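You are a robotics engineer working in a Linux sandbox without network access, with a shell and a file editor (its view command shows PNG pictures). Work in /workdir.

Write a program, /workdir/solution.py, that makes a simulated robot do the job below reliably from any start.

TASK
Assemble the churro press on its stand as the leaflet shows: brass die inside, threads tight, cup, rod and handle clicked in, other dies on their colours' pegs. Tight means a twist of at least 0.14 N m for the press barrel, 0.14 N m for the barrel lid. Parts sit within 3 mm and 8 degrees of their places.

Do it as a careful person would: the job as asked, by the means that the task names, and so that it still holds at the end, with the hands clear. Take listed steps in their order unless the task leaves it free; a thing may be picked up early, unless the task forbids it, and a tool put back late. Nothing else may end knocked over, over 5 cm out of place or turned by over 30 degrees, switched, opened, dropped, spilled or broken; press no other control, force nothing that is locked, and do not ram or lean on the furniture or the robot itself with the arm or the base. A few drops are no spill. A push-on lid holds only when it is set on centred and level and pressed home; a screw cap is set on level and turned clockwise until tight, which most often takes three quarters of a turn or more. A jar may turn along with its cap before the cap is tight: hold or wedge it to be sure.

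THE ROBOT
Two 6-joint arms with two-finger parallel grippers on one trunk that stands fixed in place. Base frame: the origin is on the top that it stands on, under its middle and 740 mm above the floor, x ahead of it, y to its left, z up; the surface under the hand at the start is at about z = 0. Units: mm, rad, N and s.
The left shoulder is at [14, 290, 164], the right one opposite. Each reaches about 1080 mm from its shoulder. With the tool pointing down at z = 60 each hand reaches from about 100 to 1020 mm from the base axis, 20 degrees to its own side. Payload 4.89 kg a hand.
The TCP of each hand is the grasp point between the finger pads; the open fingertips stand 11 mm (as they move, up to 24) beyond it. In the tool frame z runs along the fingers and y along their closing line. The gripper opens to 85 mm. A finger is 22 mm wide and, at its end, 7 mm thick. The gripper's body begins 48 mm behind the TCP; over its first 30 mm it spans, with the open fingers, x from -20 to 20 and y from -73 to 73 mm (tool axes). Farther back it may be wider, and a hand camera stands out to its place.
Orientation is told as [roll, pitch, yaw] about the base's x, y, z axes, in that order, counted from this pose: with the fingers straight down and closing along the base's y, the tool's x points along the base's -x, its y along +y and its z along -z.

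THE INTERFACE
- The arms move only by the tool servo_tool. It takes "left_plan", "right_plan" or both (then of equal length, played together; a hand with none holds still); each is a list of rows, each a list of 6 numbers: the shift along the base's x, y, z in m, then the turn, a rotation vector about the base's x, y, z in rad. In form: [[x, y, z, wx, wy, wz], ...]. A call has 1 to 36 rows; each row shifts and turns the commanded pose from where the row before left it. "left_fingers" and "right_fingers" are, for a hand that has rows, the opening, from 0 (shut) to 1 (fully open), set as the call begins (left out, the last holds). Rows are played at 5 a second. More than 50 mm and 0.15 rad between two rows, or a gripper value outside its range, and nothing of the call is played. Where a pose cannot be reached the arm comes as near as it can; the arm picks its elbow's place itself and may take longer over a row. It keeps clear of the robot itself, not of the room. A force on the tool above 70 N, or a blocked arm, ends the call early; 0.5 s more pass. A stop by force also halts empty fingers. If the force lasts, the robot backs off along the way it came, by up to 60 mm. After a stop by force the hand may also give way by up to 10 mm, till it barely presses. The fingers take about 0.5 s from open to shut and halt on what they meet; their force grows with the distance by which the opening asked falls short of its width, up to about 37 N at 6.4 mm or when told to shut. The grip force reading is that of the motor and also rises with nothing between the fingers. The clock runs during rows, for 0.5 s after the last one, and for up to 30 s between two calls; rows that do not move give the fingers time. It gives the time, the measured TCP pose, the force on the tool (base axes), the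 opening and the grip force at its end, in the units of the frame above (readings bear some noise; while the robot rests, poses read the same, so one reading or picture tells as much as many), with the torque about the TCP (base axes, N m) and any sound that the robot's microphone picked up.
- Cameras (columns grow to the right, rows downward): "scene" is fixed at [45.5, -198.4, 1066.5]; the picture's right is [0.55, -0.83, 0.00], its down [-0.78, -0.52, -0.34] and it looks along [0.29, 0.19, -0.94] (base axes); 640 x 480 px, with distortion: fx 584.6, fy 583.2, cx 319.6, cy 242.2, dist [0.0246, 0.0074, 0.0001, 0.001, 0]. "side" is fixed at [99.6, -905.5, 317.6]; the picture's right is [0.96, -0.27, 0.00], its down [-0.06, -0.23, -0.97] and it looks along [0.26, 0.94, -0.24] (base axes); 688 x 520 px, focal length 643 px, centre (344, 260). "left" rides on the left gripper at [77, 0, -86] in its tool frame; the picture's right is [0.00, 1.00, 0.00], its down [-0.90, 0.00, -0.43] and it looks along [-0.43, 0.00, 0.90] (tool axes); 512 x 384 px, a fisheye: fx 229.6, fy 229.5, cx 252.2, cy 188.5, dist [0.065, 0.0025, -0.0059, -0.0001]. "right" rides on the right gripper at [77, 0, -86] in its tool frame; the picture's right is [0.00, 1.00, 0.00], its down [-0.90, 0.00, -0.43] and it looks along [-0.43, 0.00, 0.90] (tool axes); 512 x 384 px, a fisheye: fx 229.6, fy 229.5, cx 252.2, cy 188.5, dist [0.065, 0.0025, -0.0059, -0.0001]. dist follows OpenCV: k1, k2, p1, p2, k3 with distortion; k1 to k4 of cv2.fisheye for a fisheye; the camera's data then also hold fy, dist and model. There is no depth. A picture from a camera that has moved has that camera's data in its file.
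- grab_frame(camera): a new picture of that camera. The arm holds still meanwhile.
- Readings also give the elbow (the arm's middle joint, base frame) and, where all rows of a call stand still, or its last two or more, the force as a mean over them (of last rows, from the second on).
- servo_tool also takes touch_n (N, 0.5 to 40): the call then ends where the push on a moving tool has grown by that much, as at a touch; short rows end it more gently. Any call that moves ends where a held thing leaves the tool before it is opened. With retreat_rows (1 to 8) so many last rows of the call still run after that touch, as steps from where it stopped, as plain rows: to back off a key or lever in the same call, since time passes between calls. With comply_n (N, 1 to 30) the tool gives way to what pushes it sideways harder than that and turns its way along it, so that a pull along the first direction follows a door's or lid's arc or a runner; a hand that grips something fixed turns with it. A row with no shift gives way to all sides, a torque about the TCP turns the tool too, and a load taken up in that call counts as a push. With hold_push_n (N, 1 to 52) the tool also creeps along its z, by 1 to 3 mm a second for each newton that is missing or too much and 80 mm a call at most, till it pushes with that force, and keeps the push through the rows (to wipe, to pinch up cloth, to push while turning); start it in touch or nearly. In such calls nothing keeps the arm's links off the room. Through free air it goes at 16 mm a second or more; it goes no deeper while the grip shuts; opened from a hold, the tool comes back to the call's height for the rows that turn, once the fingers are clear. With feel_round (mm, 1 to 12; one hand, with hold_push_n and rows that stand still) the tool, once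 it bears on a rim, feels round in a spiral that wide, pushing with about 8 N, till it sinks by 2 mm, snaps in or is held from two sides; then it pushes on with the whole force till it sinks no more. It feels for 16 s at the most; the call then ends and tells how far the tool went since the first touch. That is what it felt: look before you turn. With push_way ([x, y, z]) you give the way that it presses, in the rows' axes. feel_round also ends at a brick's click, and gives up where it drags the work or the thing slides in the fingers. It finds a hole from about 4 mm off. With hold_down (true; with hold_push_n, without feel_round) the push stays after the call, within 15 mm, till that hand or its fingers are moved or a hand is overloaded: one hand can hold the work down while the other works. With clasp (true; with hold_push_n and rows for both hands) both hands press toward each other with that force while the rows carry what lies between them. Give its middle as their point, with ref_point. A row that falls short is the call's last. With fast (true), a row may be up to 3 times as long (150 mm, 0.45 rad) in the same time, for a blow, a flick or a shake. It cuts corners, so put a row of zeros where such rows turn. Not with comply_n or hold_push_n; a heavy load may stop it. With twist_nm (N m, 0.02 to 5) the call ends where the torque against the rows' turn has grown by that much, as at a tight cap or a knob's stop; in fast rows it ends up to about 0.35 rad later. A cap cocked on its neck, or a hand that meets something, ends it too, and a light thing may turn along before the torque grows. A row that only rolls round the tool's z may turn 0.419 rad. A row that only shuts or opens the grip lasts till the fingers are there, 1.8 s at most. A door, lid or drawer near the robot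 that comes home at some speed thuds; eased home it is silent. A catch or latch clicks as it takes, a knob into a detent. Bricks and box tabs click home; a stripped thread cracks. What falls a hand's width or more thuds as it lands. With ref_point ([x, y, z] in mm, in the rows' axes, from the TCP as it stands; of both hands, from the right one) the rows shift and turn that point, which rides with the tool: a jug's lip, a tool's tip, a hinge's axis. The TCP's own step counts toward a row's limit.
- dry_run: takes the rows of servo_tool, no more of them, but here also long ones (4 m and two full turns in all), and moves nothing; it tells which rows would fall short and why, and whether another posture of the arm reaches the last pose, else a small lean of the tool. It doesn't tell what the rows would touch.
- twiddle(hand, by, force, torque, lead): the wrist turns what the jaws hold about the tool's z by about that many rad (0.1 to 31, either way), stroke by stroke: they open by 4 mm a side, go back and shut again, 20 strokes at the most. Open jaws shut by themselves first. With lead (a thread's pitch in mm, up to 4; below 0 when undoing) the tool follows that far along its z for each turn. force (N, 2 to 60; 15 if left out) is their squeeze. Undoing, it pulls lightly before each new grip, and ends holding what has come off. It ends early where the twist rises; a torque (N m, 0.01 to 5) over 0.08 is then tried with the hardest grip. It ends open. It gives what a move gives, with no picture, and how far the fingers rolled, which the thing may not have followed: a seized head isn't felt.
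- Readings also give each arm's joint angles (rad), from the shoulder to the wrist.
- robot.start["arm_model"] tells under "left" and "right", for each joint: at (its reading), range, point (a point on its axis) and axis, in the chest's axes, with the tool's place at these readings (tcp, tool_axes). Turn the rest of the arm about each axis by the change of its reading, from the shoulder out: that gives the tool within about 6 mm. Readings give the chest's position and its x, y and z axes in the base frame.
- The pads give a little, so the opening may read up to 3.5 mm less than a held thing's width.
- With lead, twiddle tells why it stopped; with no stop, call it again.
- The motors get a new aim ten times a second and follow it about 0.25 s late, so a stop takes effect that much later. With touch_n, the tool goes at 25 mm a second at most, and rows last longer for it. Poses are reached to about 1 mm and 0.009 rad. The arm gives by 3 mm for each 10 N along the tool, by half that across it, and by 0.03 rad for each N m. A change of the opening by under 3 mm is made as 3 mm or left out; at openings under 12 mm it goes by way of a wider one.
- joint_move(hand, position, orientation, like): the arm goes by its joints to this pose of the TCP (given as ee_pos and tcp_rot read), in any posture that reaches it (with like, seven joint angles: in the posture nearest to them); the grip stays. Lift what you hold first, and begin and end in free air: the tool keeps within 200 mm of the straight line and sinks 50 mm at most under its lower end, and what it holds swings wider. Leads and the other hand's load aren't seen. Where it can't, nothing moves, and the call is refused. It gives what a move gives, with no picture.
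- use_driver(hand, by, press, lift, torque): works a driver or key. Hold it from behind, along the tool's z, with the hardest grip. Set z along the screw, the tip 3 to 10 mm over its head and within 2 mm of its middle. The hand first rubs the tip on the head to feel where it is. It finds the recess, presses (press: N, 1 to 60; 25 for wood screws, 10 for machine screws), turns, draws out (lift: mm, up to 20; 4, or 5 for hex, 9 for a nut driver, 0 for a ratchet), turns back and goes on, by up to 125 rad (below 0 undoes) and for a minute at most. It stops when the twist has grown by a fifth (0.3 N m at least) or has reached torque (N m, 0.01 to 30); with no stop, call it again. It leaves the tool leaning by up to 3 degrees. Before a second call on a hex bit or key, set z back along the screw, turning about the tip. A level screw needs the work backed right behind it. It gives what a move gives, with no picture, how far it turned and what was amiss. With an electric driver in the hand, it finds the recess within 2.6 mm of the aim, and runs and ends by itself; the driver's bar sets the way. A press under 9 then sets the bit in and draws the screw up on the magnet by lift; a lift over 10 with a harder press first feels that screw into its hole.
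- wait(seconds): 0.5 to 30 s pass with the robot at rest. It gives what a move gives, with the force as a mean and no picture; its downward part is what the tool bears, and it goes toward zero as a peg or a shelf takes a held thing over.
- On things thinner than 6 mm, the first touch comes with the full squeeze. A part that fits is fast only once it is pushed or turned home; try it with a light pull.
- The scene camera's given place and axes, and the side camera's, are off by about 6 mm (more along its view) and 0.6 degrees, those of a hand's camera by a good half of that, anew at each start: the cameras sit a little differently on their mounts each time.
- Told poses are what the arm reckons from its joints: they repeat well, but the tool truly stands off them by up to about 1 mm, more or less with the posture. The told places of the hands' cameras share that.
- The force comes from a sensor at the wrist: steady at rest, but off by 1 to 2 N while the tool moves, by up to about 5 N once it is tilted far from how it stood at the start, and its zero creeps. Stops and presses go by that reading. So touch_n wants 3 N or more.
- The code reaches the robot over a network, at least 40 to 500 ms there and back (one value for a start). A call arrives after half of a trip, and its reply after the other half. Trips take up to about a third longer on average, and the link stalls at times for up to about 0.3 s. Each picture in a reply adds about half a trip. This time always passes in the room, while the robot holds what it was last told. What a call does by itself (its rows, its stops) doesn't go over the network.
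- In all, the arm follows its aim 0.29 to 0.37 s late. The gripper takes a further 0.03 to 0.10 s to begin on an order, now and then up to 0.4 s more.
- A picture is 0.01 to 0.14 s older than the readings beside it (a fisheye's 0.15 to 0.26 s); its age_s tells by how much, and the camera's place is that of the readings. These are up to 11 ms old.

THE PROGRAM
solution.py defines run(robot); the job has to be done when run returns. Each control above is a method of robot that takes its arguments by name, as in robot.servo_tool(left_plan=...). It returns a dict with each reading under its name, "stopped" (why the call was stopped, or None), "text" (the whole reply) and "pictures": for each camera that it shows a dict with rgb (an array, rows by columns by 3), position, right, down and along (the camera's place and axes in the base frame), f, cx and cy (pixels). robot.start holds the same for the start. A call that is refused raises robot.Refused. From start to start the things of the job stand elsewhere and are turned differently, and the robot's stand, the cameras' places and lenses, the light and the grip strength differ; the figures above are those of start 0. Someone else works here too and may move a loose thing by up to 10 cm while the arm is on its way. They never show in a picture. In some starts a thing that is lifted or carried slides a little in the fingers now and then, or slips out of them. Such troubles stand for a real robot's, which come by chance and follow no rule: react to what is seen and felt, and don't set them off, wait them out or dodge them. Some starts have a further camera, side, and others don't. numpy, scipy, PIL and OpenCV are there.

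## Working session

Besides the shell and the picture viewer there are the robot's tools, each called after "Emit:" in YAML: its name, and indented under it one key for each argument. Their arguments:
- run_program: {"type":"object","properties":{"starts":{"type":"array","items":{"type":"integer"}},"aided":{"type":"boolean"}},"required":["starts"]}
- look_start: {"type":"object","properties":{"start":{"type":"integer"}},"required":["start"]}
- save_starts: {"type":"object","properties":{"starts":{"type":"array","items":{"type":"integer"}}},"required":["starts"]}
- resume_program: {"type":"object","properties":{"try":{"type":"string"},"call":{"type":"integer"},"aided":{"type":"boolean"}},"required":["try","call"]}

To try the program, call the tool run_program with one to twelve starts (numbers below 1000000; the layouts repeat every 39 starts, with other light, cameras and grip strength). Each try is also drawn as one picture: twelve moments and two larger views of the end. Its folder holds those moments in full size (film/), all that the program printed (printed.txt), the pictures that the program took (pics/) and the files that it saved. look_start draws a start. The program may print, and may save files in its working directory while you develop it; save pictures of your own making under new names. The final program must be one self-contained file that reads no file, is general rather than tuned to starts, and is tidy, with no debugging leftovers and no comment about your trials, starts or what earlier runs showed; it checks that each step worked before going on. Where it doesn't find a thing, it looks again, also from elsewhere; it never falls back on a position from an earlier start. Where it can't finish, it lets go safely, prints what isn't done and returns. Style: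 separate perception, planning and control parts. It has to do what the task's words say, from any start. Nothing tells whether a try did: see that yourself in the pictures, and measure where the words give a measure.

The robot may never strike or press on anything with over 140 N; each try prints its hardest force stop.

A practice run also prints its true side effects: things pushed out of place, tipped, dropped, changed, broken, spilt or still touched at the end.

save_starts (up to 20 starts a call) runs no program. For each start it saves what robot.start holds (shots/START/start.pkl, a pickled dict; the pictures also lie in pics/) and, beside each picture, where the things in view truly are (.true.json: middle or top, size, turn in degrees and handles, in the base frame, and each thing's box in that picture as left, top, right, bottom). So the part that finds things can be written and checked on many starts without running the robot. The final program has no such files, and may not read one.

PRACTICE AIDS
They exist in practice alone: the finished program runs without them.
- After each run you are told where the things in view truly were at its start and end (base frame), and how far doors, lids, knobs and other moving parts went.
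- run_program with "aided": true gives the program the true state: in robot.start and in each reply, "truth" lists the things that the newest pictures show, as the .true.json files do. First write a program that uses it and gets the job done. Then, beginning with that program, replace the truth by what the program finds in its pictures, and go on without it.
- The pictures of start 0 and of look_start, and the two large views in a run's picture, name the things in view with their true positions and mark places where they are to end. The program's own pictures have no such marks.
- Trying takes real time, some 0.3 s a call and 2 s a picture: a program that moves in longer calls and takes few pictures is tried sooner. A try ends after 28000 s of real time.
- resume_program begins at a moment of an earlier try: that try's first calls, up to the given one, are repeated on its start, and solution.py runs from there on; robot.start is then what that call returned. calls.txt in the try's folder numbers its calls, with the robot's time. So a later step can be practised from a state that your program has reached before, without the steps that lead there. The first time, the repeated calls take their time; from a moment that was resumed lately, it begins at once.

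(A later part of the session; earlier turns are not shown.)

```bash
cd /workdir; cat src/a_geometry.py src/b_things.py src/c_camera.py
```

```text
"""Assembles the churro press on its stand, in the order of the leaflet.

The file has five parts: geometry (poses and shapes), perception (cameras,
detection, model fitting), planning (kinematics, clearance, grasps), control
(arm motions and contact skills) and the job itself.  Lengths are in mm.
"""
import copy
import itertools
from functools import cached_property, partial

import cv2
import numpy as np
from scipy import ndimage
from scipy.spatial.distance import cdist
from scipy.spatial.transform import Rotation, Slerp

# ============================================================================
# Geometry
# ============================================================================

X, Y, Z = np.eye(3)
TOOL_DOWN = np.diag([-1.0, 1.0, -1.0])


def turn(vector):
    return cv2.Rodrigues(np.asarray(vector, float))[0]


def turn_vector(matrix):
    return Rotation.from_matrix(matrix).as_rotvec()


def pose(position=(0, 0, 0), rotation=np.eye(3)):
    """A 4 x 4 frame, or a stack of them."""
    matrix = np.zeros(np.broadcast_shapes(np.shape(position)[:-1], np.shape(rotation)[:-2]) + (4, 4))
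    matrix[..., :3, :3], matrix[..., :3, 3], matrix[..., 3, 3] = rotation, position, 1
    return matrix


def spin(angle):
    return pose(rotation=turn(Z * angle))


def shifted(frame, shift):
    return pose(frame[..., :3, 3] + shift, frame[..., :3, :3])


def turned(frame, shape, rotation):
    """The frame of a shape that has been turned about its middle."""
    return pose(apply(frame, shape.middle), rotation @ frame[:3, :3]) @ pose(-shape.middle)


def invert(frame):
    return pose(-frame[:3, :3].T @ frame[:3, 3], frame[:3, :3].T)


def apply(frame, points):
    moved = np.asarray(points) @ np.swapaxes(frame[..., :3, :3], -1, -2)
    return moved + (frame[:3, 3] if frame.ndim == 2 else frame[..., None, :3, 3])


def norm(vector):
    return float(np.linalg.norm(vector))


def unit(vectors):
    return vectors / (np.linalg.norm(vectors, axis=-1, keepdims=True) + 1e-12)


def wrap(angle, period=2 * np.pi):
    return (angle + period / 2) % period - period / 2


def heading(angle):
    return np.array([np.cos(angle), np.sin(angle), 0.0])


def bearing(vector):
    return float(np.arctan2(vector[1], vector[0]))


def angle_between(a, b):
    return float(np.arctan2(norm(np.cross(a, b)), np.dot(a, b)))


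def swing(a, b):
    """The shortest rotation that takes direction a to direction b."""
    axis = np.cross(a, b)
    if norm(axis) < 1e-9:
        axis = np.cross(a, X if abs(a[0]) < 0.9 else Y)
    return turn(unit(axis) * angle_between(a, b))


def difference(a, b):
    """The distance and the angle between two frames."""
    return norm(a[:3, 3] - b[:3, 3]), norm(turn_vector(a[:3, :3] @ b[:3, :3].T))


def is_near(a, b, distance, angle):
    return bool(np.all(np.less(difference(a, b), (distance, angle))))


def tool_rotation(yaw, pitch=0.0):
    """Fingers down; a positive pitch raises the hand camera."""
    return turn(Z * yaw) @ turn(Y * pitch) @ TOOL_DOWN


class Prism:
    """An upright rounded rectangle, hollow if it has a wall thickness or a round bore; bevel sets its upper rim back."""

    def __init__(self, half, corner, bottom, top, wall=None, centre=(0, 0), colour=None, bevel=0.0, bore=0.0):
        self.half, self.corner, self.bevel, self.bore = np.array(half, float), corner, bevel, bore
        self.bottom, self.top, self.wall = bottom, top, wall
        self.centre, self.colour = np.array(centre, float), colour
        self.low = np.append(self.centre - self.half, bottom)
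        self.high = np.append(self.centre + self.half, top)

    def moved(self, shift):
        return Prism(self.half, self.corner, self.bottom + shift[2], self.top + shift[2], self.wall,
                     self.centre + shift[:2], self.colour, self.bevel, self.bore)

    def distance(self, points):
        q = np.abs(points[..., :2] - self.centre) - self.half + self.corner
        side = (np.hypot(np.maximum(q[..., 0], 0), np.maximum(q[..., 1], 0))
                + np.minimum(np.maximum(q[..., 0], q[..., 1]), 0) - self.corner)
        if self.wall:
            side = np.maximum(side, -side - self.wall)
        if self.bore:
            side = np.maximum(side, self.bore - np.linalg.norm(points[..., :2] - self.centre, axis=-1))
        face = np.maximum(self.bottom - points[..., 2], points[..., 2] - self.top)
        sharp = np.hypot(np.maximum(side, 0), np.maximum(face, 0)) + np.minimum(np.maximum(side, face), 0)
        return np.maximum(sharp, (side + points[..., 2] - self.top + 2 * self.bevel) / np.sqrt(2)) if self.bevel else sharp

    def contour(self, inset, spacing):
        """Evenly spaced points of the outline, with their outward normals."""
        radius = max(self.corner - inset, 0.2)
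        core = self.half - inset - radius
        points, normals = [], []
        for quarter, sign in enumerate(((1, 1), (-1, 1), (-1, -1), (1, -1))):
            start = quarter * np.pi / 2
            out = heading(start)[:2]
            length = 2 * core[1 - quarter % 2]
            count = int(round(length / spacing))
            back = (np.arange(count) + 0.5) / max(count, 1) * length
            points.append(core * sign + radius * out + back[:, None] * [out[1], -out[0]])
            normals.append(np.tile(out, (count, 1)))
            count = int(round(radius * np.pi / 2 / spacing))
            angles = start + (np.arange(count) + 0.5) / max(count, 1) * np.pi / 2
            arc = np.column_stack([np.cos(angles), np.sin(angles)])
            points.append(core * sign + radius * arc)
            normals.append(arc)
        return np.vstack(points) + self.centre, np.vstack(normals)

    def edges(self, eye, spacing):
        """Points and tangents of the rims and of the silhouette seen from eye."""
        points, tangents = [], []
        spacing = min(spacing, self.half.min() / 2.5)
        rims = [(0, self.bottom), (self.bevel, self.top - self.bevel)]
        for inset, height in rims + ([(self.wall, self.bottom), (self.wall, self.top)] if self.wall else []):
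            flat, normals = self.contour(inset, spacing)
            points.append(np.column_stack([flat, np.full(len(flat), height)]))
            tangents.append(np.column_stack([-normals[:, 1], normals[:, 0], 0 * flat[:, 0]]))
        if self.bore:
            inner = tube(self.bore, 0, self.bottom, self.top, self.centre).edges(eye, spacing)
            points.append(inner[0][inner[1][:, 2] == 0])
            tangents.append(inner[1][inner[1][:, 2] == 0])
        count = max(int((self.top - self.bottom) / spacing), 1)
        heights = self.bottom + (np.arange(count) + 0.5) / count * (self.top - self.bottom)
        for flat in self.grazing_points(eye[:2]):
            points.append(np.column_stack([np.tile(flat, (count, 1)), heights]))
            tangents.append(np.tile(Z, (count, 1)))
        return np.vstack(points), np.vstack(tangents)

    def grazing_points(self, eye):
        if self.distance(np.append(eye, self.top)) < 3 or np.all(np.abs(eye - self.centre) < self.half):
            return []
        found = []
        for sign in itertools.product((-1, 1), repeat=2):
            hub = self.centre + (self.half - self.corner) * sign
            spread = np.arccos(min(self.corner / norm(eye - hub), 1))
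            found += [hub + self.corner * heading(bearing(eye - hub) + s * spread)[:2] for s in (-1, 1)]
        sides = [wrap(bearing(p - eye) - bearing(self.centre - eye)) for p in found]
        return [found[int(np.argmin(sides))], found[int(np.argmax(sides))]]

    def blocks(self, points, eye, margin):
        """Which of the points does this prism, grown by margin, hide from eye?"""
        way = eye - points
        way = np.where(np.abs(way) < 1e-9, 1e-9, way)
        near, far = (self.low - margin - points) / way, (self.high + margin - points) / way
        enter = np.maximum(np.minimum(near, far).max(axis=1), 0)
        leave = np.minimum(np.maximum(near, far).min(axis=1), 1)
        hit = np.flatnonzero(enter < leave)
        steps = enter[hit, None] + (leave - enter)[hit, None] * np.linspace(0.01, 0.99, 24)
        samples = points[hit, None] + steps[..., None] * way[hit, None]
        hidden = np.zeros(len(points), bool)
        hidden[hit] = (self.distance(samples) < margin).any(axis=1)
        return hidden


def tube(outer, inner, bottom, top, centre=(0, 0), colour=None):
    return Prism((outer, outer), outer, bottom, top, outer - inner if inner else None, centre, colour)


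def box(x_range, y_range, z_range, corner=1.0):
    low, high = np.transpose([sorted(x_range), sorted(y_range)])
    return Prism((high - low) / 2, corner, min(z_range), max(z_range), centre=(high + low) / 2)


class Shape:
    """A union of prisms; z = 0 is the foot of the thing and z is its axis."""

    def __init__(self, *prisms):
        self.prisms = prisms
        self.low = np.min([p.low for p in prisms], axis=0)
        self.high = np.max([p.high for p in prisms], axis=0)
        self.height, self.middle = self.high[2], (self.low + self.high) / 2

    def distance(self, points):
        return np.min([p.distance(points) for p in self.prisms], axis=0)

    def blocks(self, points, eye, margin):
        return np.any([p.blocks(points, eye, margin) for p in self.prisms], axis=0)

    def edges(self, eye, spacing):
        """Points and tangents of the edges seen from eye, without the seams where prisms meet flush."""
        parts = [p.edges(eye, spacing) for p in self.prisms]
        points, tangents = (np.vstack(column) for column in zip(*parts))
        across = np.cross(tangents, Z)
        filled = sum(self.distance(points + 0.1 * (a * across + b * Z)) < -0.01 for a in (-1, 1) for b in (-1, 1))
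        seen = (filled % 2 == 1) | (tangents[:, 2] != 0)
        seen[seen] = ~self.blocks(points[seen], eye, -0.15)
        return points[seen], tangents[seen]

    def skin(self, spacing):
        """Points on the outer walls."""
        rings = [(p.contour(0, min(spacing, p.half.min()))[0], z) for p in self.prisms
                 for z in np.linspace(p.bottom, p.top, int((p.top - p.bottom) / spacing) + 2)]
        return np.vstack([np.column_stack([flat, np.full(len(flat), z)]) for flat, z in rings])

    def core(self, spacing):
        """Points inside the walls that have the thing's own colour."""
        rings = [(p.contour((p.wall or p.half.min() - p.bore) / 2, min(spacing, p.half.min() / 2))[0], z)
                 for p in self.prisms if p.colour is None
                 for z in np.linspace(p.bottom, p.top, int((p.top - p.bottom) / spacing) + 3)[1:-1]]
        return np.vstack([np.column_stack([flat, np.full(len(flat), z)]) for flat, z in rings])


class Outline:
    """Straight edges, each given by its two ends."""

    def __init__(self, lines):
        self.starts, self.ways = np.array(lines)[:, 0], np.diff(lines, axis=1)[:, 0]

    def edges(self, eye, spacing):
        shares = np.linspace(0.2, 0.8, 8)
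        return np.vstack([self.starts + share * self.ways for share in shares]), np.tile(unit(self.ways), (len(shares), 1))


class Spheres:
    """A rough body made of balls."""

    def __init__(self, centres, radii):
        self.centres, self.radii = centres, radii
        self.low, self.high = (centres - radii[:, None]).min(axis=0), (centres + radii[:, None]).max(axis=0)

    def distance(self, points):
        return (cdist(points, self.centres) - self.radii).min(axis=1)


# ============================================================================
# The things
# ============================================================================

SLAB_TOP, BOARD_TOP = 18.0, 8.0
PEGS = {"red": (-72, 34), "blue": (72, 34), "green": (-72, -34), "black": (72, -34)}
STAND = Shape(Prism((102.5, 67.5), 12, 0, SLAB_TOP), Prism((24.5, 24.5), 0.3, SLAB_TOP, 28, 3),
              *[tube(5, 0, SLAB_TOP, 36.5, centre, name) for name, centre in PEGS.items()])
BOARD = Shape(Prism((117.5, 145), 12, 0, BOARD_TOP))
HOLDER, HOLDER_PLACE = Shape(tube(11, 7, 0, 11)), (75, 95, BOARD_TOP)
LEAFLET = Shape(box((0, 193), (-210, 210), (0, 3)), box((60, 170), (-150, 150), (0, 90)))
LEAFLET_FACE = Shape(box((0, 313), (-210, 210), (-3, 0)))
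LEAFLET_SLOPE = pose(rotation=turn(-Y * 1.01))
MAST = Shape(box((-150, 75), (-50, 50), (0, 220), 30), box((-150, 30), (-90, 40), (220, 700), 30))


class Part:
    """One piece of the kit.

    bands:  (width, bottom, top) of the walls by which it may be gripped
    seat:   the place of its foot in the stand's frame when it is mounted
    rest:   the height of its foot when it is set on, before any push or turn
    entry:  the height of its foot at which it first meets the press
    caught: if its foot stops higher than this, it has not found its way in
    order:  how often it looks the same in a full turn, 0 if it is round
    """

    def __init__(self, name, colour, shape, bands, seat, entry, caught, rest=None, order=0, joint="loose", reversible=False):
        self.name, self.colour, self.shape, self.bands = name, colour, shape, bands
        self.seat, self.entry, self.rest = np.array(seat, float), entry, seat[2] if rest is None else rest
        self.caught, self.order, self.joint, self.reversible = caught, order, joint, reversible
        self.skin, self.core = shape.skin(9), shape.core(12)
        self.oblong = shape.high[0] > shape.high[1]


def die(colour, seat, **fit):
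    return Part(f"{colour} die", colour, Shape(tube(20.1, 6.3, 0, 14)), [(40.3, 0, 14)], seat, reversible=True, **fit)


CUP = Part("nozzle cup", "steel", Shape(Prism((20, 20), 4, 0, 12, bore=12), tube(29, 12, 12, 22), tube(25, 21.7, 22, 30),
                                        tube(21.7, 12, 22, 24)),
           [(58, 12, 22)], (0, 0, 19), entry=28, caught=24, rest=20, order=4, joint="snap")
BRASS_DIE = die("brass", (0, 0, 43), entry=49, caught=46.8, rest=44)
BARREL = Part("press barrel", "red", Shape(tube(28.7, 25.5, 0, 14, colour="steel"), tube(25.2, 22, 14, 98),
                                           tube(25.05, 21.85, 98, 110, colour="steel")),
              [(50.4, 16, 110)], (0, 0, 39), entry=57, caught=47.5, rest=45, joint="thread")
PISTON = Part("piston", "white", Shape(tube(20.75, 0, 0, 13.5), tube(9.3, 4.85, 13.5, 26)),
              [(19, 14, 26), (42, 0, 14)], (0, 0, 57), entry=149, caught=142, rest=136, joint="slide")
ROD = Part("piston rod", "steel", Shape(tube(4.2, 0, 0, 12), tube(8.3, 0, 12, 15), tube(6, 0, 15, 125),
                                        tube(4.2, 0, 125, 135)),
           [(12, 17, 125)], (0, 0, 71), entry=149, caught=78, rest=72, joint="snap")
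LID = Part("barrel lid", "steel", Shape(tube(29.5, 6.75, 11, 17), tube(29.5, 26, 0, 11)),
           [(59, 0, 17)], (0, 0, 139), entry=206, caught=147.5, rest=145, joint="thread")
RING = Part("buffer ring", "black", Shape(tube(12.8, 6.6, 0, 16)),
            [(25.6, 0, 16)], (0, 0, 156), entry=206, caught=185, reversible=True)
HANDLE = Part("cross handle", "brown", Shape(Prism((54.9, 12.2), 9, 0, 11.5, bevel=0.9, bore=4.5), Prism((54.9, 12.2), 9, 11.5, 22, bevel=0.9)),
              [(24, 0, 22)], (0, 0, 196), entry=206, caught=201.5, rest=197, order=2, joint="snap")
SPARE_DIES = [die(colour, (*PEGS[colour], SLAB_TOP), entry=38, caught=29) for colour in ("black", "blue", "green", "red")]
PARTS = [CUP, BRASS_DIE, BARREL, PISTON, ROD, LID, RING, HANDLE, *SPARE_DIES]

FULL_OPENING = 85.0
CAMERA_PLACE = np.array([77.0, 0.0, -86.0])


def tip_reach(opening):
    """How far the fingertips stand beyond the TCP."""
    return np.sqrt(57.5 ** 2 - (opening / 2 - 5.5) ** 2) - 33.0


def finger_strips():
    """The light side faces of the open fingers, in the tool frame."""
    corners = np.array([(11.2, 44, 7.3), (11.2, 49.25, 7.3), (11.2, 49.25, -26.7), (11.2, 44, -26.7)])
    return Outline([(corners[k - 1] * side, corners[k] * side) for k in range(4) for side in ((1, 1, 1), (1, -1, 1))])


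def gripper_bodies(tool, opening):
    """Pads, finger links and palm as (shape, pose) pairs."""
    tip, gap = tip_reach(opening), opening / 2
    bodies = [(Shape(box((-37, 37), (-42, 42), (-142, -62), 25)), tool)]
    for side in (-1, 1):
        pad = box((-11, 11), (side * gap, side * (gap + 7)), (tip - 37, tip))
        joint = box((-19, 19), (side * (gap + 1), side * (gap + 32)), (tip - 57, tip - 37))
        bodies.append((Shape(pad, joint), tool))
        root, end = np.array([0, side * 13.2, -77.5]), np.array([0, side * (gap + 7.5), tip - 44.5])
        links = Shape(box((-19.5, 19.5), (-6, 6), (0, 57.5)), box((-14, 14), (0, side * 36), (0, 57.5)))
        bodies.append((links, tool @ pose(root, swing(Z, end - root))))
    return bodies


def hand_spheres(opening):
    """Centres and radii, in the tool frame, of balls that outline the hand and its camera."""
    tip, gap = tip_reach(opening), opening / 2
    finger = [(x, y, tip - back, 0) for x in (-11, -4, 4, 11) for y in (gap, gap + 7) for back in (0, 6, 14, 25)]
    finger += [(x, gap + 9, tip - 33, 8) for x in (-5, 5)]
    finger += [(x, gap + y, tip - 47, 13) for x in (-9, 9) for y in (14, 23)]
    finger += [(x, 13 + (gap - 5) * t, -77 + (tip + 33) * t, 9) for x in (-12, 0, 12) for t in (0.35, 0.7)]
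    finger += [(0, 50 + (gap - 28) * t, -92 + (tip + 35) * t, 17) for t in (0, 0.4, 0.8)]
    finger += [(x, 18, z, 26) for x in (-14, 14) for z in (-88, -120)]
    finger += [(x, y, z, 20) for x, y in ((-37, 10), (-27, 30), (30, 25)) for z in (-97, -122)]
    middle = [(0, 0, -87, 25), (82, 0, -98, 38), (50, 0, -120, 24), (0, 0, -155, 48), (0, 0, -200, 50), (0, 0, -248, 60)]
    balls = np.vstack([finger, np.multiply(finger, (1, -1, 1, 1)), middle])
    return balls[:, :3], balls[:, 3]


# ============================================================================
# Perception
# ============================================================================

# Ranges of log(red / green), log(blue / green) and log brightness, where grey is
# (0, 0) and the wooden table top is WOOD.
WOOD = np.array([0.28, -0.35, 0.0])
COLOURS = {
    "wood": ((0.18, 0.45), (-0.5, -0.22), (-0.9, 0.4)),
    "board": ((-0.17, -0.06), (0.04, 0.16), (-0.8, 0.25)),
    "white": ((-0.06, 0.08), (-0.12, 0.05), (0.3, 2.0)),
    "steel": ((-0.04, 0.10), (-0.12, 0.04), (-0.5, 0.6)),
    "black": ((-0.15, 0.15), (-0.2, 0.2), (-4.0, -0.65)),
    "brown": ((0.22, 0.6), (-0.5, -0.12), (-1.8, -0.3)),
    "glossy brown": ((0.27, 0.5), (-0.25, -0.1), (-0.5, 0.15)),
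    "brass": ((0.1, 0.5), (-2.0, -0.62), (-1.4, 0.5)),
    "blue": ((-1.6, -0.28), (0.3, 1.6), (-1.5, 0.5)),
    "green": ((-2.0, -0.35), (-1.0, -0.1), (-1.5, 0.5)),
    "red": ((0.58, 2.5), (-0.45, 0.15), (-1.5, 0.5)),
}


def likeness(tones, colour):
    """From 1 for tones within the colour's ranges down to 0 for those well outside."""
    shades = [np.transpose(ranges) for name, ranges in COLOURS.items() if name.endswith(colour)]
    outside = [np.maximum(np.maximum(low - tones, tones - high), 0) / (0.05, 0.05, 0.12) for low, high in shades]
    return np.exp(-np.square(outside).sum(axis=-1).min(axis=0))


def told_pose(picture):
    axes = np.column_stack([picture[k] for k in ("right", "down", "along")])
    return pose(picture["position"], Rotation.from_matrix(axes).as_matrix())


class View:
    """One picture of a hand camera, with its lens and its pose in the base frame."""

    def __init__(self, picture, mount, tool, opening):
        self.tool, self.pose, self.hand = tool, tool @ mount, gripper_bodies(tool, opening)
        self.focal = np.array([picture["f"], picture.get("fy", picture["f"])])
        self.centre = np.array([picture["cx"], picture["cy"]])
        self.dist = np.array(picture["dist"], float)
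        self.rgb = np.asarray(picture["rgb"], np.float32)
        self.size, self.before = np.array(self.rgb.shape[1::-1]), None

    @property
    def eye(self):
        return self.pose[:3, 3]

    def of_hand(self):
        """The same view in the tool frame, with nothing hidden."""
        view = copy.copy(self)
        view.tool, view.hand = pose(), []
        return view

    @cached_property
    def tones(self):
        """The picture in the terms of COLOURS, freed of the camera's cast and exposure."""
        red, green, blue = np.log(cv2.GaussianBlur(self.rgb, (0, 0), 0.7) + 4).transpose(2, 0, 1)
        tones = np.dstack([red - green, blue - green, (red + green + blue) / 3])
        wooden = (np.abs(tones[..., :2] - (0.33, -0.5)) < (0.21, 0.3)).all(axis=-1) & (green > 4)
        table = np.median(tones[wooden], axis=0) if wooden.mean() > 0.005 else (0.3, -0.37, 4.85)
        return (tones - table + WOOD).astype(np.float32)

    @cached_property
    def steps(self):
        """The colour gradient's structure tensor at each pixel: xx - yy, 2 xy and xx + yy."""
        smooth = cv2.GaussianBlur(self.rgb, (0, 0), 0.6)
        dx, dy = (cv2.Sobel(smooth, cv2.CV_32F, *order, scale=1 / 8) for order in ((1, 0), (0, 1)))
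        tensor = np.dstack([(dx * dx - dy * dy).sum(axis=2), (2 * dx * dy).sum(axis=2), (dx * dx + dy * dy).sum(axis=2)])
        return cv2.GaussianBlur(tensor / (tensor[..., 2:] + 60), (0, 0), 0.7)

    def project(self, points, camera=None):
        camera = self.pose if camera is None else camera
        local = (np.asarray(points, float) - camera[:3, 3]) @ camera[:3, :3]
        radius = np.hypot(local[..., 0], local[..., 1]) + 1e-9
        angle = np.minimum(np.arctan2(radius, local[..., 2]), 1.6)
        bent = angle * np.polyval([*self.dist[3::-1], 1], angle * angle)
        return self.centre + self.focal * local[..., :2] * (bent / radius)[..., None]

    def in_picture(self, pixels, border=4):
        inside = np.all((pixels > border) & (pixels < self.size - 1 - border), axis=-1)
        return inside & (np.linalg.norm(pixels - self.centre, axis=-1) < 0.49 * self.size[0] - border)

    def sees(self, points, obstacles=(), margin=1.5):
        seen = self.in_picture(self.project(points))
        for shape, frame in itertools.chain(self.hand, obstacles):
            back = invert(frame)
            seen[seen] = ~shape.blocks(apply(back, points[seen]), apply(back, self.eye), margin)
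        return seen

    def sample(self, pixels, image=None):
        image = self.rgb if image is None else image
        flat = np.asarray(pixels, np.float32).reshape(-1, 2)
        padded = np.resize(flat, (len(flat) // 1024 + 1, 1024, 2))
        values = cv2.remap(image, padded, None, cv2.INTER_LINEAR, borderMode=cv2.BORDER_REPLICATE)
        return values.reshape(-1, *image.shape[2:])[:len(flat)].reshape(pixels.shape[:-1] + image.shape[2:])

    def tones_at(self, points):
        return self.sample(self.project(points), self.tones)

    def novelty(self, points):
        """How clearly the points look otherwise than in the view before from this pose; 1 if there is none."""
        if self.before is None:
            return np.ones(points.shape[:-1])
        change = (self.tones_at(points) - self.before.tones_at(points)) / (0.06, 0.06, 0.12)
        return np.clip(np.linalg.norm(change, axis=-1) - 0.6, 0, 1)


def visible_edges(view, shape, frame, obstacles=(), spacing=3.0):
    """The model's edge points that this view shows, with pixels and pixel normals."""
    eye = apply(invert(frame), view.eye)
    points, tangents = shape.edges(eye, spacing * norm(eye) / view.focal[0])
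    seen = view.sees(apply(frame, points), obstacles)
    points, tangents = points[seen], tangents[seen]
    pixels = view.project(apply(frame, points))
    along = unit(view.project(apply(frame, points + 0.2 * tangents)) - pixels)
    return points, pixels, along[:, ::-1] * [1, -1]


def find_edges(view, pixels, normals, reach):
    """For each pixel the nearest strong colour step along its normal: offset and strength."""
    offsets = np.arange(-reach - 2, reach + 2.01, 0.5)
    line = pixels[:, None] + offsets[:, None] * normals[:, None]
    along = normals[:, None, ::-1] * [1, -1]
    profile = sum(view.sample(line + step * along) for step in (-1.0, 0.0, 1.0)) / 3
    slope = 2 * np.linalg.norm(ndimage.gaussian_filter1d(profile, 1.2, axis=1, order=1, mode="nearest"), axis=2)
    peak = np.zeros(slope.shape, bool)
    peak[:, 3:-3] = (slope[:, 3:-3] >= slope[:, 2:-4]) & (slope[:, 3:-3] > slope[:, 4:-2])
    merit = peak * np.sqrt(slope) * np.exp(-0.5 * (offsets / (0.8 * reach)) ** 2)
    best = np.clip(merit.argmax(axis=1), 1, len(offsets) - 2)
    rows = np.arange(len(best))
    before, top, after = (slope[rows, best + step] for step in (-1, 0, 1))
    fine = np.clip(0.5 * (before - after) / np.minimum(before - 2 * top + after, -1e-6), -1, 1)
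    return offsets[best] + 0.5 * fine, top * peak[rows, best]


class Fit:
    """Moves a shape, and if asked the camera, till its edges meet those in the views.

    place(x) gives the shape's pose and mount(x) the camera's pose on the tool for
    the unknowns x, which start at zero and have the standard deviations spread.
    """

    def __init__(self, views, shape, place, spread, reaches, obstacles=(), mount=None):
        self.views, self.shape, self.place, self.mount = views, shape, place, mount
        spread = np.array(spread, float)
        self.x = np.zeros(len(spread))
        self.support = 0.0
        for reach in reaches:
            matches = self.match(reach, obstacles)
            if sum(len(m[1]) for m in matches) < 12:
                break
            self.solve(matches, spread, max(0.35, 0.3 * reach))
        self.pose = place(self.x)

    def camera(self, view, x):
        return view.tool @ self.mount(x) if self.mount else view.pose

    def match(self, reach, obstacles):
        matches = []
        for view in self.views:
            view.pose = self.camera(view, self.x)
            points, pixels, normals = visible_edges(view, self.shape, self.place(self.x), obstacles)
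            if len(points):
                offset, strength = find_edges(view, pixels, normals, reach)
                weight = np.clip((strength - 3) / 15, 0, 1)
                matches.append((view, points, pixels + offset[:, None] * normals, normals, weight))
        return matches

    def misses(self, matches, x):
        frame = self.place(x)
        return np.concatenate([((view.project(apply(frame, points), self.camera(view, x)) - goal) * normals).sum(axis=1)
                               for view, points, goal, normals, _ in matches])

    def solve(self, matches, spread, scale):
        trust = np.concatenate([m[4] for m in matches])
        miss = self.misses(matches, self.x)
        slopes = np.column_stack([(self.misses(matches, self.x + 1e-3 * step) - miss) / 1e-3
                                  for step in np.diag(spread)])
        change = np.zeros(len(spread))
        for _ in range(8):
            weight = trust / (1 + ((miss + slopes @ change) / scale) ** 2) ** 1.5
            normal = slopes.T @ (weight[:, None] * slopes) + np.eye(len(spread))
            change = -np.linalg.solve(normal, slopes.T @ (weight * miss) + self.x / spread)
        self.x = self.x + change * spread
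        self.support = float(np.mean((np.abs(miss + slopes @ change) < 0.8) * np.minimum(2 * trust, 1)))
```

```bash
cd /workdir; cat src/d_detect.py
```

```text
class Scene:
    """Where the things are, as last seen."""

    def __init__(self):
        self.stand, self.boards, self.fixtures, self.clutter = None, [], [(MAST, pose())], []
        self.loose, self.mounted, self.beyond, self.holders = {}, {}, None, []
        self.tumbled, self.ratings, self.hints, self.fallen, self.witnesses = set(), {}, {}, {}, []
        self.doubted = {part: [] for part in PARTS}

    def press(self):
        """The stand with what is mounted on it, as one shape in the stand's frame."""
        return Shape(*STAND.prisms, *(p.moved(foot) for part, foot in self.mounted.items() for p in part.shape.prisms))

    def solids(self, without=None):
        """The known bodies that stand up from the table and the boards."""
        bodies = [(part.shape, frame) for part, frame in self.loose.items() if part is not without]
        if self.stand is not None and without is not STAND:
            bodies.append((STAND, self.stand))
            bodies += [(part.shape, self.stand @ pose(foot)) for part, foot in self.mounted.items() if part is not without]
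        return bodies + self.fixtures

    def obstacles(self, without=None):
        return self.solids(without) + self.clutter + self.holders + [(BOARD, frame) for frame in self.boards]

    def plates(self):
        """The flat things that a part may lie on."""
        return [(BOARD.prisms[0], frame) for frame in self.boards] + [(STAND.prisms[0], self.stand)]

    def ground(self, points, inset=0.0):
        """The height of the table, board or slab under each point."""
        under = np.asarray(points) * (1, 1, 0) + 4 * Z
        return np.max([(plate.distance(apply(invert(frame), under)) < -inset) * plate.top for plate, frame in self.plates()], axis=0)


class Chart:
    """A patch of the table at one height, as the views show it from above."""

    CELL = 4.0

    def __init__(self, views, height, centre=(350, 0), half=(430, 700), obstacles=()):
        self.views, self.origin = views, np.subtract(centre[:2], half)
        cells = np.moveaxis(np.indices((2 * np.array(half) / self.CELL).astype(int)), 0, -1)
        self.points = np.dstack([self.origin + self.CELL * cells, np.full(cells.shape[:2], height)])
        self.weights = [view.sees(self.points.reshape(-1, 3), obstacles, margin=3).reshape(cells.shape[:2])
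                        * unit(view.eye - self.points)[..., 2] ** 4 for view in views]
        self.tones = [view.tones_at(self.points) for view in views]

    def mean(self, layers):
        return np.multiply(self.weights, layers).sum(axis=0) / (np.sum(self.weights, axis=0) + 0.02)

    def colour(self, *names):
        return self.mean([np.max([likeness(tones, name) for name in names], axis=0) for tones in self.tones])

    @cached_property
    def novelty(self):
        return self.mean([view.novelty(self.points) for view in self.views])

    @cached_property
    def edges(self):
        """The edges as complex numbers, whose angle is twice that of their normals."""
        layers = []
        for view in self.views:
            pixels = view.project(self.points)
            along_x = unit(np.gradient(pixels, axis=0)) @ (1, 1j)
            layers.append(view.sample(pixels, view.steps) @ (1, -1j, 0) * along_x ** 2)
        return self.mean(layers)

    def covered(self, bodies, margin=3):
        """The cells at which one of the bodies stands."""
        return gaps(self.points[:, :, None] * (1, 1, 0) + [2 * Z, 14 * Z], 0.0, bodies)[..., 1:].min(axis=-1) < margin

    def places(self, measure, size, yaws, count, rounded=False):
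        """The places (score, x, y, yaw) of a rectangle or a disc that a measure rates highest, best first."""
        reach = int(norm(size) / 2 / self.CELL) + 4
        offsets = grid(reach * self.CELL, self.CELL).reshape(2 * reach + 1, -1, 3)
        figure = Prism(np.divide(size, 2), size[0] / 2 if rounded else 4, -1e3, 1e3)
        scores = [measure(figure.distance(local), local[..., 1]) for local in (offsets @ turn(Z * yaw) for yaw in yaws)]
        best, which = np.max(scores, axis=0), np.argmax(scores, axis=0)
        peaks = np.argwhere((best == ndimage.maximum_filter(best, int(min(size) / self.CELL) | 5)) & (best > 0.02))
        return sorted(((best[i, j], *self.points[i, j, :2], yaws[which[i, j]]) for i, j in peaks), reverse=True)[:count]

    def patches(self, evidence, *search):
        """The places where the figure holds more evidence than its rim."""
        def measure(beyond, _):
            inside, grown = (np.clip(0.5 - (beyond - rim) / self.CELL, 0, 1) for rim in (0, 12))
            return correlate(evidence, inside / inside.sum() - (grown - inside) / (grown - inside).sum())

        return self.places(measure, *search)

    def outlines(self, evidence, *search):
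        """The places where the figure holds evidence and has edges along both its sides."""
        def measure(beyond, across):
            normals = unit(np.dstack(np.gradient(beyond))) @ (1, 1j)
            halves = [np.exp(-(beyond / 3) ** 2) * (side * across > 0) for side in (-1, 1)]
            kernels = [half / half.sum() * normals ** 2 for half in halves]
            sides = [correlate(self.edges.real, k.real) + correlate(self.edges.imag, k.imag) for k in kernels]
            return np.minimum(*sides) * correlate(evidence, (beyond < 0) / (beyond < 0).sum())

        return self.places(measure, *search)


def correlate(layer, kernel):
    return cv2.filter2D(layer.astype(np.float32), -1, kernel.astype(np.float32), borderType=cv2.BORDER_CONSTANT)


class Area:
    """Cells of a chart, as a body of one height."""

    def __init__(self, chart, cells, height):
        self.origin, self.height = chart.origin, height
        self.field = ndimage.distance_transform_edt(~cells) * Chart.CELL if cells.any() else np.full(cells.shape, 1e3)
        self.low, self.high = chart.points[0, 0] * (1, 1, 0), np.append(chart.points[-1, -1, :2], height)

    def distance(self, points):
        cells = np.moveaxis((points[..., :2] - self.origin) / Chart.CELL, -1, 0)
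        side = ndimage.map_coordinates(self.field, cells, order=1, mode="nearest")
        return np.hypot(side, np.maximum(points[..., 2] - self.height, 0))


def edge_evidence(views, shape, frame, obstacles=(), offsets=np.zeros((1, 3)), spacing=4.0):
    """For each offset of the shape and each point of its edges, how clearly the views show an edge there."""
    evidence = [np.zeros((len(offsets), 0))]
    for view in views:
        points, _, normals = visible_edges(view, shape, frame, obstacles, spacing)
        if len(points):
            steps = view.sample(view.project(apply(frame, points) + offsets[:, None]), view.steps)
            evidence.append(steps[..., 0] * (normals[:, 0] ** 2 - normals[:, 1] ** 2) + steps[..., 1] * 2 * normals.prod(axis=1))
    return np.maximum(np.hstack(evidence), -0.2)


def edge_agreement(views, shape, frame, obstacles=(), offsets=np.zeros((1, 3))):
    """For each offset of the shape, the share of its edges that the views bear out."""
    evidence = edge_evidence(views, shape, frame, obstacles, offsets)
    return evidence.sum(axis=1) / (evidence.shape[1] + 10)


def colour_agreement(views, points, colour, obstacles=()):
    shares = [likeness(view.tones_at(points), colour)[view.sees(points, obstacles)] for view in views]
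    return np.concatenate(shares).sum() / (sum(map(len, shares)) + 1)


def stray_edges(views, part, frame, obstacles=()):
    """The share of a part's plain faces on which the views show edges."""
    strengths = [np.zeros(5)]
    for view in views:
        core, edges = apply(frame, part.core), visible_edges(view, part.shape, frame, spacing=1.5)[1]
        pixels = view.project(core[view.sees(core, obstacles)])
        if len(pixels) and len(edges):
            strengths.append(view.sample(pixels, view.steps)[cdist(pixels, edges).min(axis=1) > 2.5, 2])
    return np.concatenate(strengths).mean()


def grid(reach, step):
    """Level offsets within a square."""
    line = np.arange(-reach, reach + 0.01, step)
    return np.array([(x, y, 0) for x in line for y in line])


def nearest_views(views, point, count, obstacles=()):
    showing = [view for view in views if view.sees(np.array([point]), obstacles)[0]]
    return sorted(showing, key=lambda view: norm(view.eye - point))[:count]


def nearby(bodies, point, reach=220):
    return [(shape, frame) for shape, frame in bodies if shape.distance(apply(invert(frame), point)) < reach]


def level_fit(views, shape, frame, reaches, obstacles=(), spread=(4, 4, 0.05)):
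    return Fit(views, shape, lambda x: shifted(turned(frame, shape, turn(Z * x[2])), (x[0], x[1], 0)), spread, reaches, obstacles)


def find_stand(views, scene, **patch):
    """The stand's pose, by its white slab and its coloured pegs, or None."""
    chart, press, best = Chart(views, SLAB_TOP, **patch), scene.press(), (0.25, None)
    for _, x, y, yaw in chart.patches(chart.colour("white"), (205, 135), np.arange(0, np.pi, 0.06), 3):
        near = nearest_views(views, (x, y, SLAB_TOP), 4)
        fit = level_fit(near, press, pose((x, y, 0), turn(Z * yaw)), (8, 5, 3, 2))
        for frame in (fit.pose, fit.pose @ spin(np.pi)) if near else ():
            pegs = [colour_agreement(near, apply(frame, grid(3, 3) + (*centre, 30)), name) for name, centre in PEGS.items()]
            best = max(best, (fit.support * (0.5 + np.mean(pegs)), frame), key=lambda pair: pair[0])
    return best[1]


def calibrate(views, told, stand):
    """A camera's true pose on its tool and the stand's pose, from its views of the stand and of the open fingers."""
    def by_stand(first, frame, play, reaches):
        def mount(x):
            return pose(pivot + x[4:7], turn(x[7:])) @ pose(-pivot) @ first

        fit = Fit(views, STAND, lambda x: shifted(frame @ spin(x[3]), x[:3]), [5, 5, 2, 0.05, *[play] * 3, *[0.01] * 3],
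                  reaches, mount=mount)
        return mount(fit.x), fit.pose

    strips = finger_strips()
    pivot = strips.starts.mean(axis=0)
    rough, stand = by_stand(told, stand, 4, (10, 7, 5, 3, 2))
    fit = Fit([view.of_hand() for view in views], strips, lambda x: pose(), (2, 2, 2), (5, 3, 2, 1.5, 1.5),
              mount=lambda x: shifted(rough, x))
    return by_stand(shifted(rough, fit.x), stand, 0.01, (3, 2, 1.5, 1.5)) if fit.support > 0.4 else (rough, stand)


def find_leaflet(views, chart):
    """The bodies of the leaflet, which stands behind the work with its lower edge towards the robot."""
    best = (0.1, None)
    offsets = np.array([(x, y, 0) for x in range(-12, 13, 3) for y in range(-90, 91, 3)], float)
    paper = chart.colour("white", "steel") * (chart.points[..., 0] > 400) * (np.abs(chart.points[..., 1]) < 400)
    for _, x, y, yaw in chart.patches(paper, (32, 420), np.arange(-0.3, 0.31, 0.02), 6):
        frame = pose((x, y, 0), turn(Z * yaw)) @ pose(-16 * X)
        agreement = edge_agreement(views, LEAFLET_FACE, frame @ LEAFLET_SLOPE, offsets=offsets)
        best = max(best, (agreement.max(), shifted(frame, offsets[agreement.argmax()])), key=lambda pair: pair[0])
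    return [] if best[1] is None else [(LEAFLET, best[1]), (LEAFLET_FACE, best[1] @ LEAFLET_SLOPE)]


def find_table(chart):
    """The cells of the chart that lie on the table top."""
    wooden = ndimage.binary_opening(chart.colour("wood") > 0.5, np.ones((5, 5)))
    labels = ndimage.label(wooden)[0]
    cells = np.argwhere(labels == np.bincount(labels[wooden], minlength=1).argmax())
    corners = cv2.boxPoints(cv2.minAreaRect(cells[:, ::-1].astype(np.float32)))
    return cv2.fillConvexPoly(np.zeros(wooden.shape, np.uint8), np.rint(corners).astype(np.int32), 1) > 0


def find_boards(views, chart):
    boards = []
    for score, x, y, yaw in chart.patches(chart.colour("board") - chart.colour("wood"), (235, 290), np.arange(0, np.pi, 0.04), 2):
        fit = level_fit(nearest_views(views, (x, y, 0), 4), BOARD, pose((x, y, 0), turn(Z * yaw)), (8, 5, 3, 2))
        if score > 0.5 and fit.support > 0.3:
            boards.append(fit.pose)
    return boards


def find_clutter(chart, scene, table):
    """What is big, and neither table, board, stand nor leaflet."""
    unknown = (chart.colour("wood", "board") < 0.4) & (chart.points[..., 0] > 250)
    for shape, frame in [(BOARD, frame) for frame in scene.boards] + scene.solids():
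        unknown &= shape.distance(apply(invert(frame), chart.points)) > 8
    filled = ndimage.binary_fill_holes(ndimage.binary_closing(ndimage.binary_opening(unknown & table), iterations=2))
    return Area(chart, ndimage.binary_dilation(ndimage.binary_opening(filled, np.ones((21, 21))), iterations=3), 115)


def find_furnishings(views, scene):
    """Enters the table, the leaflet, the boards and the clutter in the scene."""
    chart = Chart(views, 0)
    table = find_table(chart)
    scene.beyond = Area(chart, ~table, 20)
    scene.fixtures = [(MAST, pose()), *find_leaflet(views, chart)]
    scene.boards = find_boards(views, chart)
    scene.clutter = [(find_clutter(chart, scene, table), pose())]


def resting_ways(part, tumbled):
    """The rotations in which a part is laid out, and those in which it may land if it has tumbled."""
    upright, inverted = np.eye(3), turn(X * np.pi)
    lying = [turn(Y * np.pi / 2), turn(-Y * np.pi / 2)]
    if not tumbled:
        return {ROD: [], BARREL: [upright, *lying]}.get(part, [upright])
    if part.reversible or part is ROD:
        return [upright, lying[0]]
    return [upright, *lying, inverted, *([turn(X * np.pi / 2), turn(-X * np.pi / 2)] if part.oblong else [])]


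def dropped(scene, part, frame, tilts=((0, 0, 0),)):
    """The pose in which a part lies lowest on the ground there, after one of the tilts."""
    frames = turned(frame, part.shape, Rotation.from_rotvec(tilts).as_matrix())
    skins = apply(frames, part.skin)
    falls = (skins[..., 2] - scene.ground(skins)).min(axis=1)
    return shifted(frames[falls.argmax()], -Z * falls.max())


def laid_down(scene, part, middle, rotation):
    """Poses in which a part may rest there: flat, or tipped over the edge of a plate."""
    flat = dropped(scene, part, pose(middle, rotation) @ pose(-part.shape.middle))
    if np.ptp(scene.ground(apply(flat, part.skin))) == 0:
        return [flat]
    around = unit(np.array([heading(angle) for angle in np.arange(0, 6.28, 0.2)]))
    uphill = unit(sum(scene.ground(middle + radius * around) @ around for radius in (8, 16, 24, 40)))
    tipped = dropped(scene, part, flat, np.arange(0.05, 0.7, 0.05)[:, None] * np.cross(uphill, Z))
    return [flat, tipped, shifted(flat, -Z * apply(flat, part.skin)[:, 2].min())]


def rating(views, part, frame, obstacles):
    """How well the views bear out a part's edges and colour at this pose, from 0 to 1."""
    colour = colour_agreement(views, apply(frame, part.core), part.colour, obstacles)
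    plain = 1 if part is ROD else 1 - stray_edges(views, part, frame, obstacles)   # the rod has a streak of gloss
    return edge_agreement(views, part.shape, frame, obstacles)[0] * min(1.0, 0.2 + 1.3 * colour) * min(1.0, 0.3 + plain)


def free_fit(views, part, frame, obstacles, reaches=(4, 3, 2, 1.5)):
    centred = frame @ pose(part.shape.middle)
    spread = (3, 3, 3, 0.1, 0.1, 0.1 if part.oblong or part.order else 1e-4)
    return Fit(views, part.shape, lambda x: centred @ pose(x[:3], turn(x[3:])) @ pose(-part.shape.middle),
               spread, reaches, obstacles).pose


def sweep(views, scene, part, frame, obstacles):
    """Tries a tumbled part in many turns around a pose, then in smaller ones around the best, and gives the best."""
    random, best, offsets = np.random.default_rng(0), (-1, frame), grid(7.5, 1.5)
    half = part.shape.high - part.shape.middle
    spread = 12 / np.maximum(np.roll(half, 1), np.roll(half, 2))
    for scale, count in ((0, 1), (1.3, 70), (0.5, 25), (0.2, 12)):
        start = best[1]
        for vector in random.normal(0, scale * spread, (count, 3)):
            trial = dropped(scene, part, start, [start[:3, :3] @ vector])
            agreement = edge_agreement(views, part.shape, trial, obstacles, offsets)
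            best = max(best, (agreement.max(), shifted(trial, offsets[agreement.argmax()])), key=lambda pair: pair[0])
    return best[1]


def right_way_round(views, frame):
    """The rod's pose, or its pose end for end if the collar stands out from the shaft at the other end."""
    def prominence(frame):
        ridges = 0
        for view in views:
            across = unit(np.cross(frame[:3, 2], view.eye - frame[:3, 3]))
            axis = apply(frame, np.arange(4.0, 24)[:, None] * Z)
            for side in (-1, 1):
                shades = view.sample(view.project(axis + side * np.arange(6.0, 10)[:, None, None] * across))
                steps = [np.linalg.norm(shades[:, 4:-4] - other, axis=-1) for other in (shades[:, :-8], shades[:, 8:])]
                ridges = ridges + ndimage.maximum_filter1d(np.sqrt(np.minimum(*steps)).max(axis=0), 3)
        return ridges.max()

    return max(frame, frame @ pose(Z * ROD.shape.height, turn(X * np.pi)), key=prominence)


def refine(views, scene, part, frame, obstacles):
    """Fitted poses of a part, each with a weight: resting on the ground as it is bound to, and left free."""
    tumbled = part in scene.tumbled
    free = free_fit(views, part, sweep(views, scene, part, frame, obstacles) if tumbled else frame, obstacles)
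    skin, middle = apply(free, part.skin), apply(free, part.shape.middle)
    standing, uneven = abs(free[2, 2]) > 0.8, np.ptp(scene.ground(skin)) > 0
    if standing:
        level = turned(free, part.shape, swing(free[:3, 2], Z * np.sign(free[2, 2])))
        level = shifted(level, Z * (scene.ground(middle) - apply(level, part.skin)[:, 2].min()))
        level = level_fit(views, part.shape, level, (3, 2, 1.5), obstacles, (2, 2, 0.03 if part.oblong else 1e-4)).pose
        yield 0.75 if scene.ground(apply(level, part.skin), inset=3).max() > scene.ground(middle) else 1.0, level
    elif part is ROD:
        free = right_way_round(views, free)
        lying = dropped(scene, part, free, np.arange(-0.15, 0.15, 0.01)[:, None] * np.cross(free[:3, 2], Z))
        yield 1.0, level_fit(views, part.shape, lying, (3, 2, 1.5), obstacles, (2, 2, 0.03)).pose
    if abs((skin[:, 2] - scene.ground(skin)).min()) > 4:
        if tumbled:
            yield 0.75, free
    elif tumbled or uneven or part is ROD or not standing:
        yield 0.92 if standing and tumbled and uneven else 0.85 if standing or part is ROD else 1.0, free


def guesses(chart, scene, part):
    """Rough poses of a part, where the chart shows a patch or an outline of its colour and size."""
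    tumbled = part in scene.tumbled
    taken = [body for body in scene.solids(without=part) if not (tumbled and body[0] is STAND)]
    colour = chart.colour(part.colour) * (0.2 + 0.8 * chart.novelty if tumbled else 1)
    colour[chart.covered([*taken, (scene.beyond, pose())]) | chart.covered(scene.fixtures, 16)] = 0
    colour[chart.covered(scene.clutter, 14)] *= 0.5 if tumbled else 0
    for way in resting_ways(part, tumbled):
        size = np.maximum(np.ptp(part.skin @ way.T, axis=0)[:2], 14)
        rounded = abs(way[2, 2]) > 0.9 and not part.oblong
        search = size, [0.0] if rounded else np.arange(0, np.pi, np.pi / 32), 4, rounded
        for _, x, y, yaw in chart.patches(colour * (1 - chart.colour("board")), *search) + chart.outlines(colour, *search):
            yield from laid_down(scene, part, np.array([x, y, 20.0]), turn(Z * yaw) @ way)
    if part in scene.hints:
        yield scene.hints[part]
    if part is ROD:
        yield from (board @ half @ pose(HOLDER_PLACE) for board in scene.boards for half in turns(2))


def sightings(views, chart, scene, part):
    """Fitted poses of a loose part, as (rating, pose)."""
    def merit(frame, near, obstacles):
        doubted = any(norm(frame[:3, 3] - place) < 30 for place in scene.doubted[part])
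        doubted |= part in scene.fallen and difference(frame, scene.fallen[part])[0] > 300
        witnesses = nearest_views(scene.witnesses, frame[:3, 3], 3, scene.fixtures) if part in scene.tumbled else []
        novelty = np.mean([view.novelty(apply(frame, part.core)) for view in witnesses] or 1)
        return rating(near, part, frame, obstacles) * (0.6 if doubted else 1) * min(1.0, 0.4 + 0.8 * novelty)

    rough, offsets = [], grid(8, 2)
    for frame in guesses(chart, scene, part):
        middle = apply(frame, part.shape.middle)
        obstacles = nearby(scene.solids(without=part), middle)
        near = nearest_views(views, middle, 3, scene.fixtures)
        if near:
            frame = shifted(frame, offsets[np.argmax(edge_agreement(near, part.shape, frame, obstacles, offsets))])
            rough.append((merit(frame, near, obstacles), frame, near, obstacles))
    rough.sort(key=lambda guess: -guess[0])
    rough = [guess for k, guess in enumerate(rough) if not any(is_near(guess[1], other[1], 3, 0.05) for other in rough[:k])]
    return [(weight * merit(fitted, near, obstacles), fitted)
            for first, frame, near, obstacles in rough[:5] if first > 0.5 * rough[0][0]
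            for weight, fitted in refine(near, scene, part, frame, obstacles)]


def find_parts(views, scene, parts, least=0.22, **patch):
    """Enters in the scene those of the parts that the views show, the clearest first."""
    chart = Chart(views, 19, obstacles=scene.fixtures, **patch)
    scene.hints = {part: scene.loose.pop(part) for part in parts if part in scene.loose}
    for level in (0.45, least):
        found = [(*sighting, part) for part in parts if part not in scene.loose
                 for sighting in sightings(views, chart, scene, part)]
        for score, frame, part in sorted(found, key=lambda sighting: -sighting[0]):
            if score > level and part not in scene.loose and gaps(apply(frame, part.core), 0.0, scene.solids())[1:].min() > -1.5:
                scene.loose[part] = frame
                scene.ratings[part] = score
                if part is ROD and frame[2, 2] > 0.9:
                    scene.holders = [(HOLDER, frame)]


def find_foot(views, held):
    """By how much the cup's square foot is turned from the pose held in the tool frame; its corners peep out."""
    foot, flange = Shape(CUP.shape.prisms[0]), Shape(tube(28, 0, 12.5, 22))
    angles = np.radians(np.arange(-45, 45, 1.5))
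    evidence = [sum((edge_evidence([view], foot, view.tool @ held @ spin(angle), [(flange, view.tool @ held)], spacing=1.0) - 0.15).sum()
                    for view in views) for angle in angles]
    return angles[np.argmax(ndimage.gaussian_filter1d(evidence, 1, mode="wrap"))]


def find_held(view, part, expected):
    """The pose of a held part: as expected, unless the view shows that it slid or turned between the pads."""
    def moved(frame, x):
        return view.tool @ pose((x[0], 0, x[1]), turn(Y * x[2])) @ invert(view.tool) @ frame

    def fitted(frame):
        return Fit([view], part.shape, lambda x: moved(frame, x), (1.5, 1.5, 0.06), (3, 2, 1.5)).pose

    def merit(frame):
        support = Fit([view], part.shape, lambda x: frame, (1,), (1.5,)).support
        plain = min(1.0, 1.2 - stray_edges([view], part, frame))
        shift, angle = difference(expected, frame)
        return (support + edge_agreement([view], part.shape, frame)[0]) / 2 * plain - 0.003 * shift - 0.3 * angle

    offsets = grid(15, 1.5)[:, [0, 2, 1]] @ view.tool[:3, :3].T
    rough = []
    for tilt in np.arange(-0.6, 0.61, 0.04 if part.shape.height > 50 or part.oblong else 0.1):
        frame = moved(expected, (0, 0, tilt))
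        agreement = edge_agreement([view], part.shape, frame, offsets=offsets)
        agreement -= 0.004 * np.linalg.norm(offsets, axis=1) + 0.3 * abs(tilt)
        rough.append((agreement.max(), shifted(frame, offsets[agreement.argmax()])))
    rough.sort(key=lambda guess: -guess[0])
    frame = max(map(fitted, [expected, *(guess[1] for guess in rough[:4])]), key=merit)
    skin = apply(expected, part.skin)
    aside = np.linalg.norm(np.cross(apply(frame, part.skin) - skin, unit(skin - view.eye)), axis=1).mean()
    return frame if aside > 1.7 and merit(frame) > merit(expected) + 0.06 else expected
```

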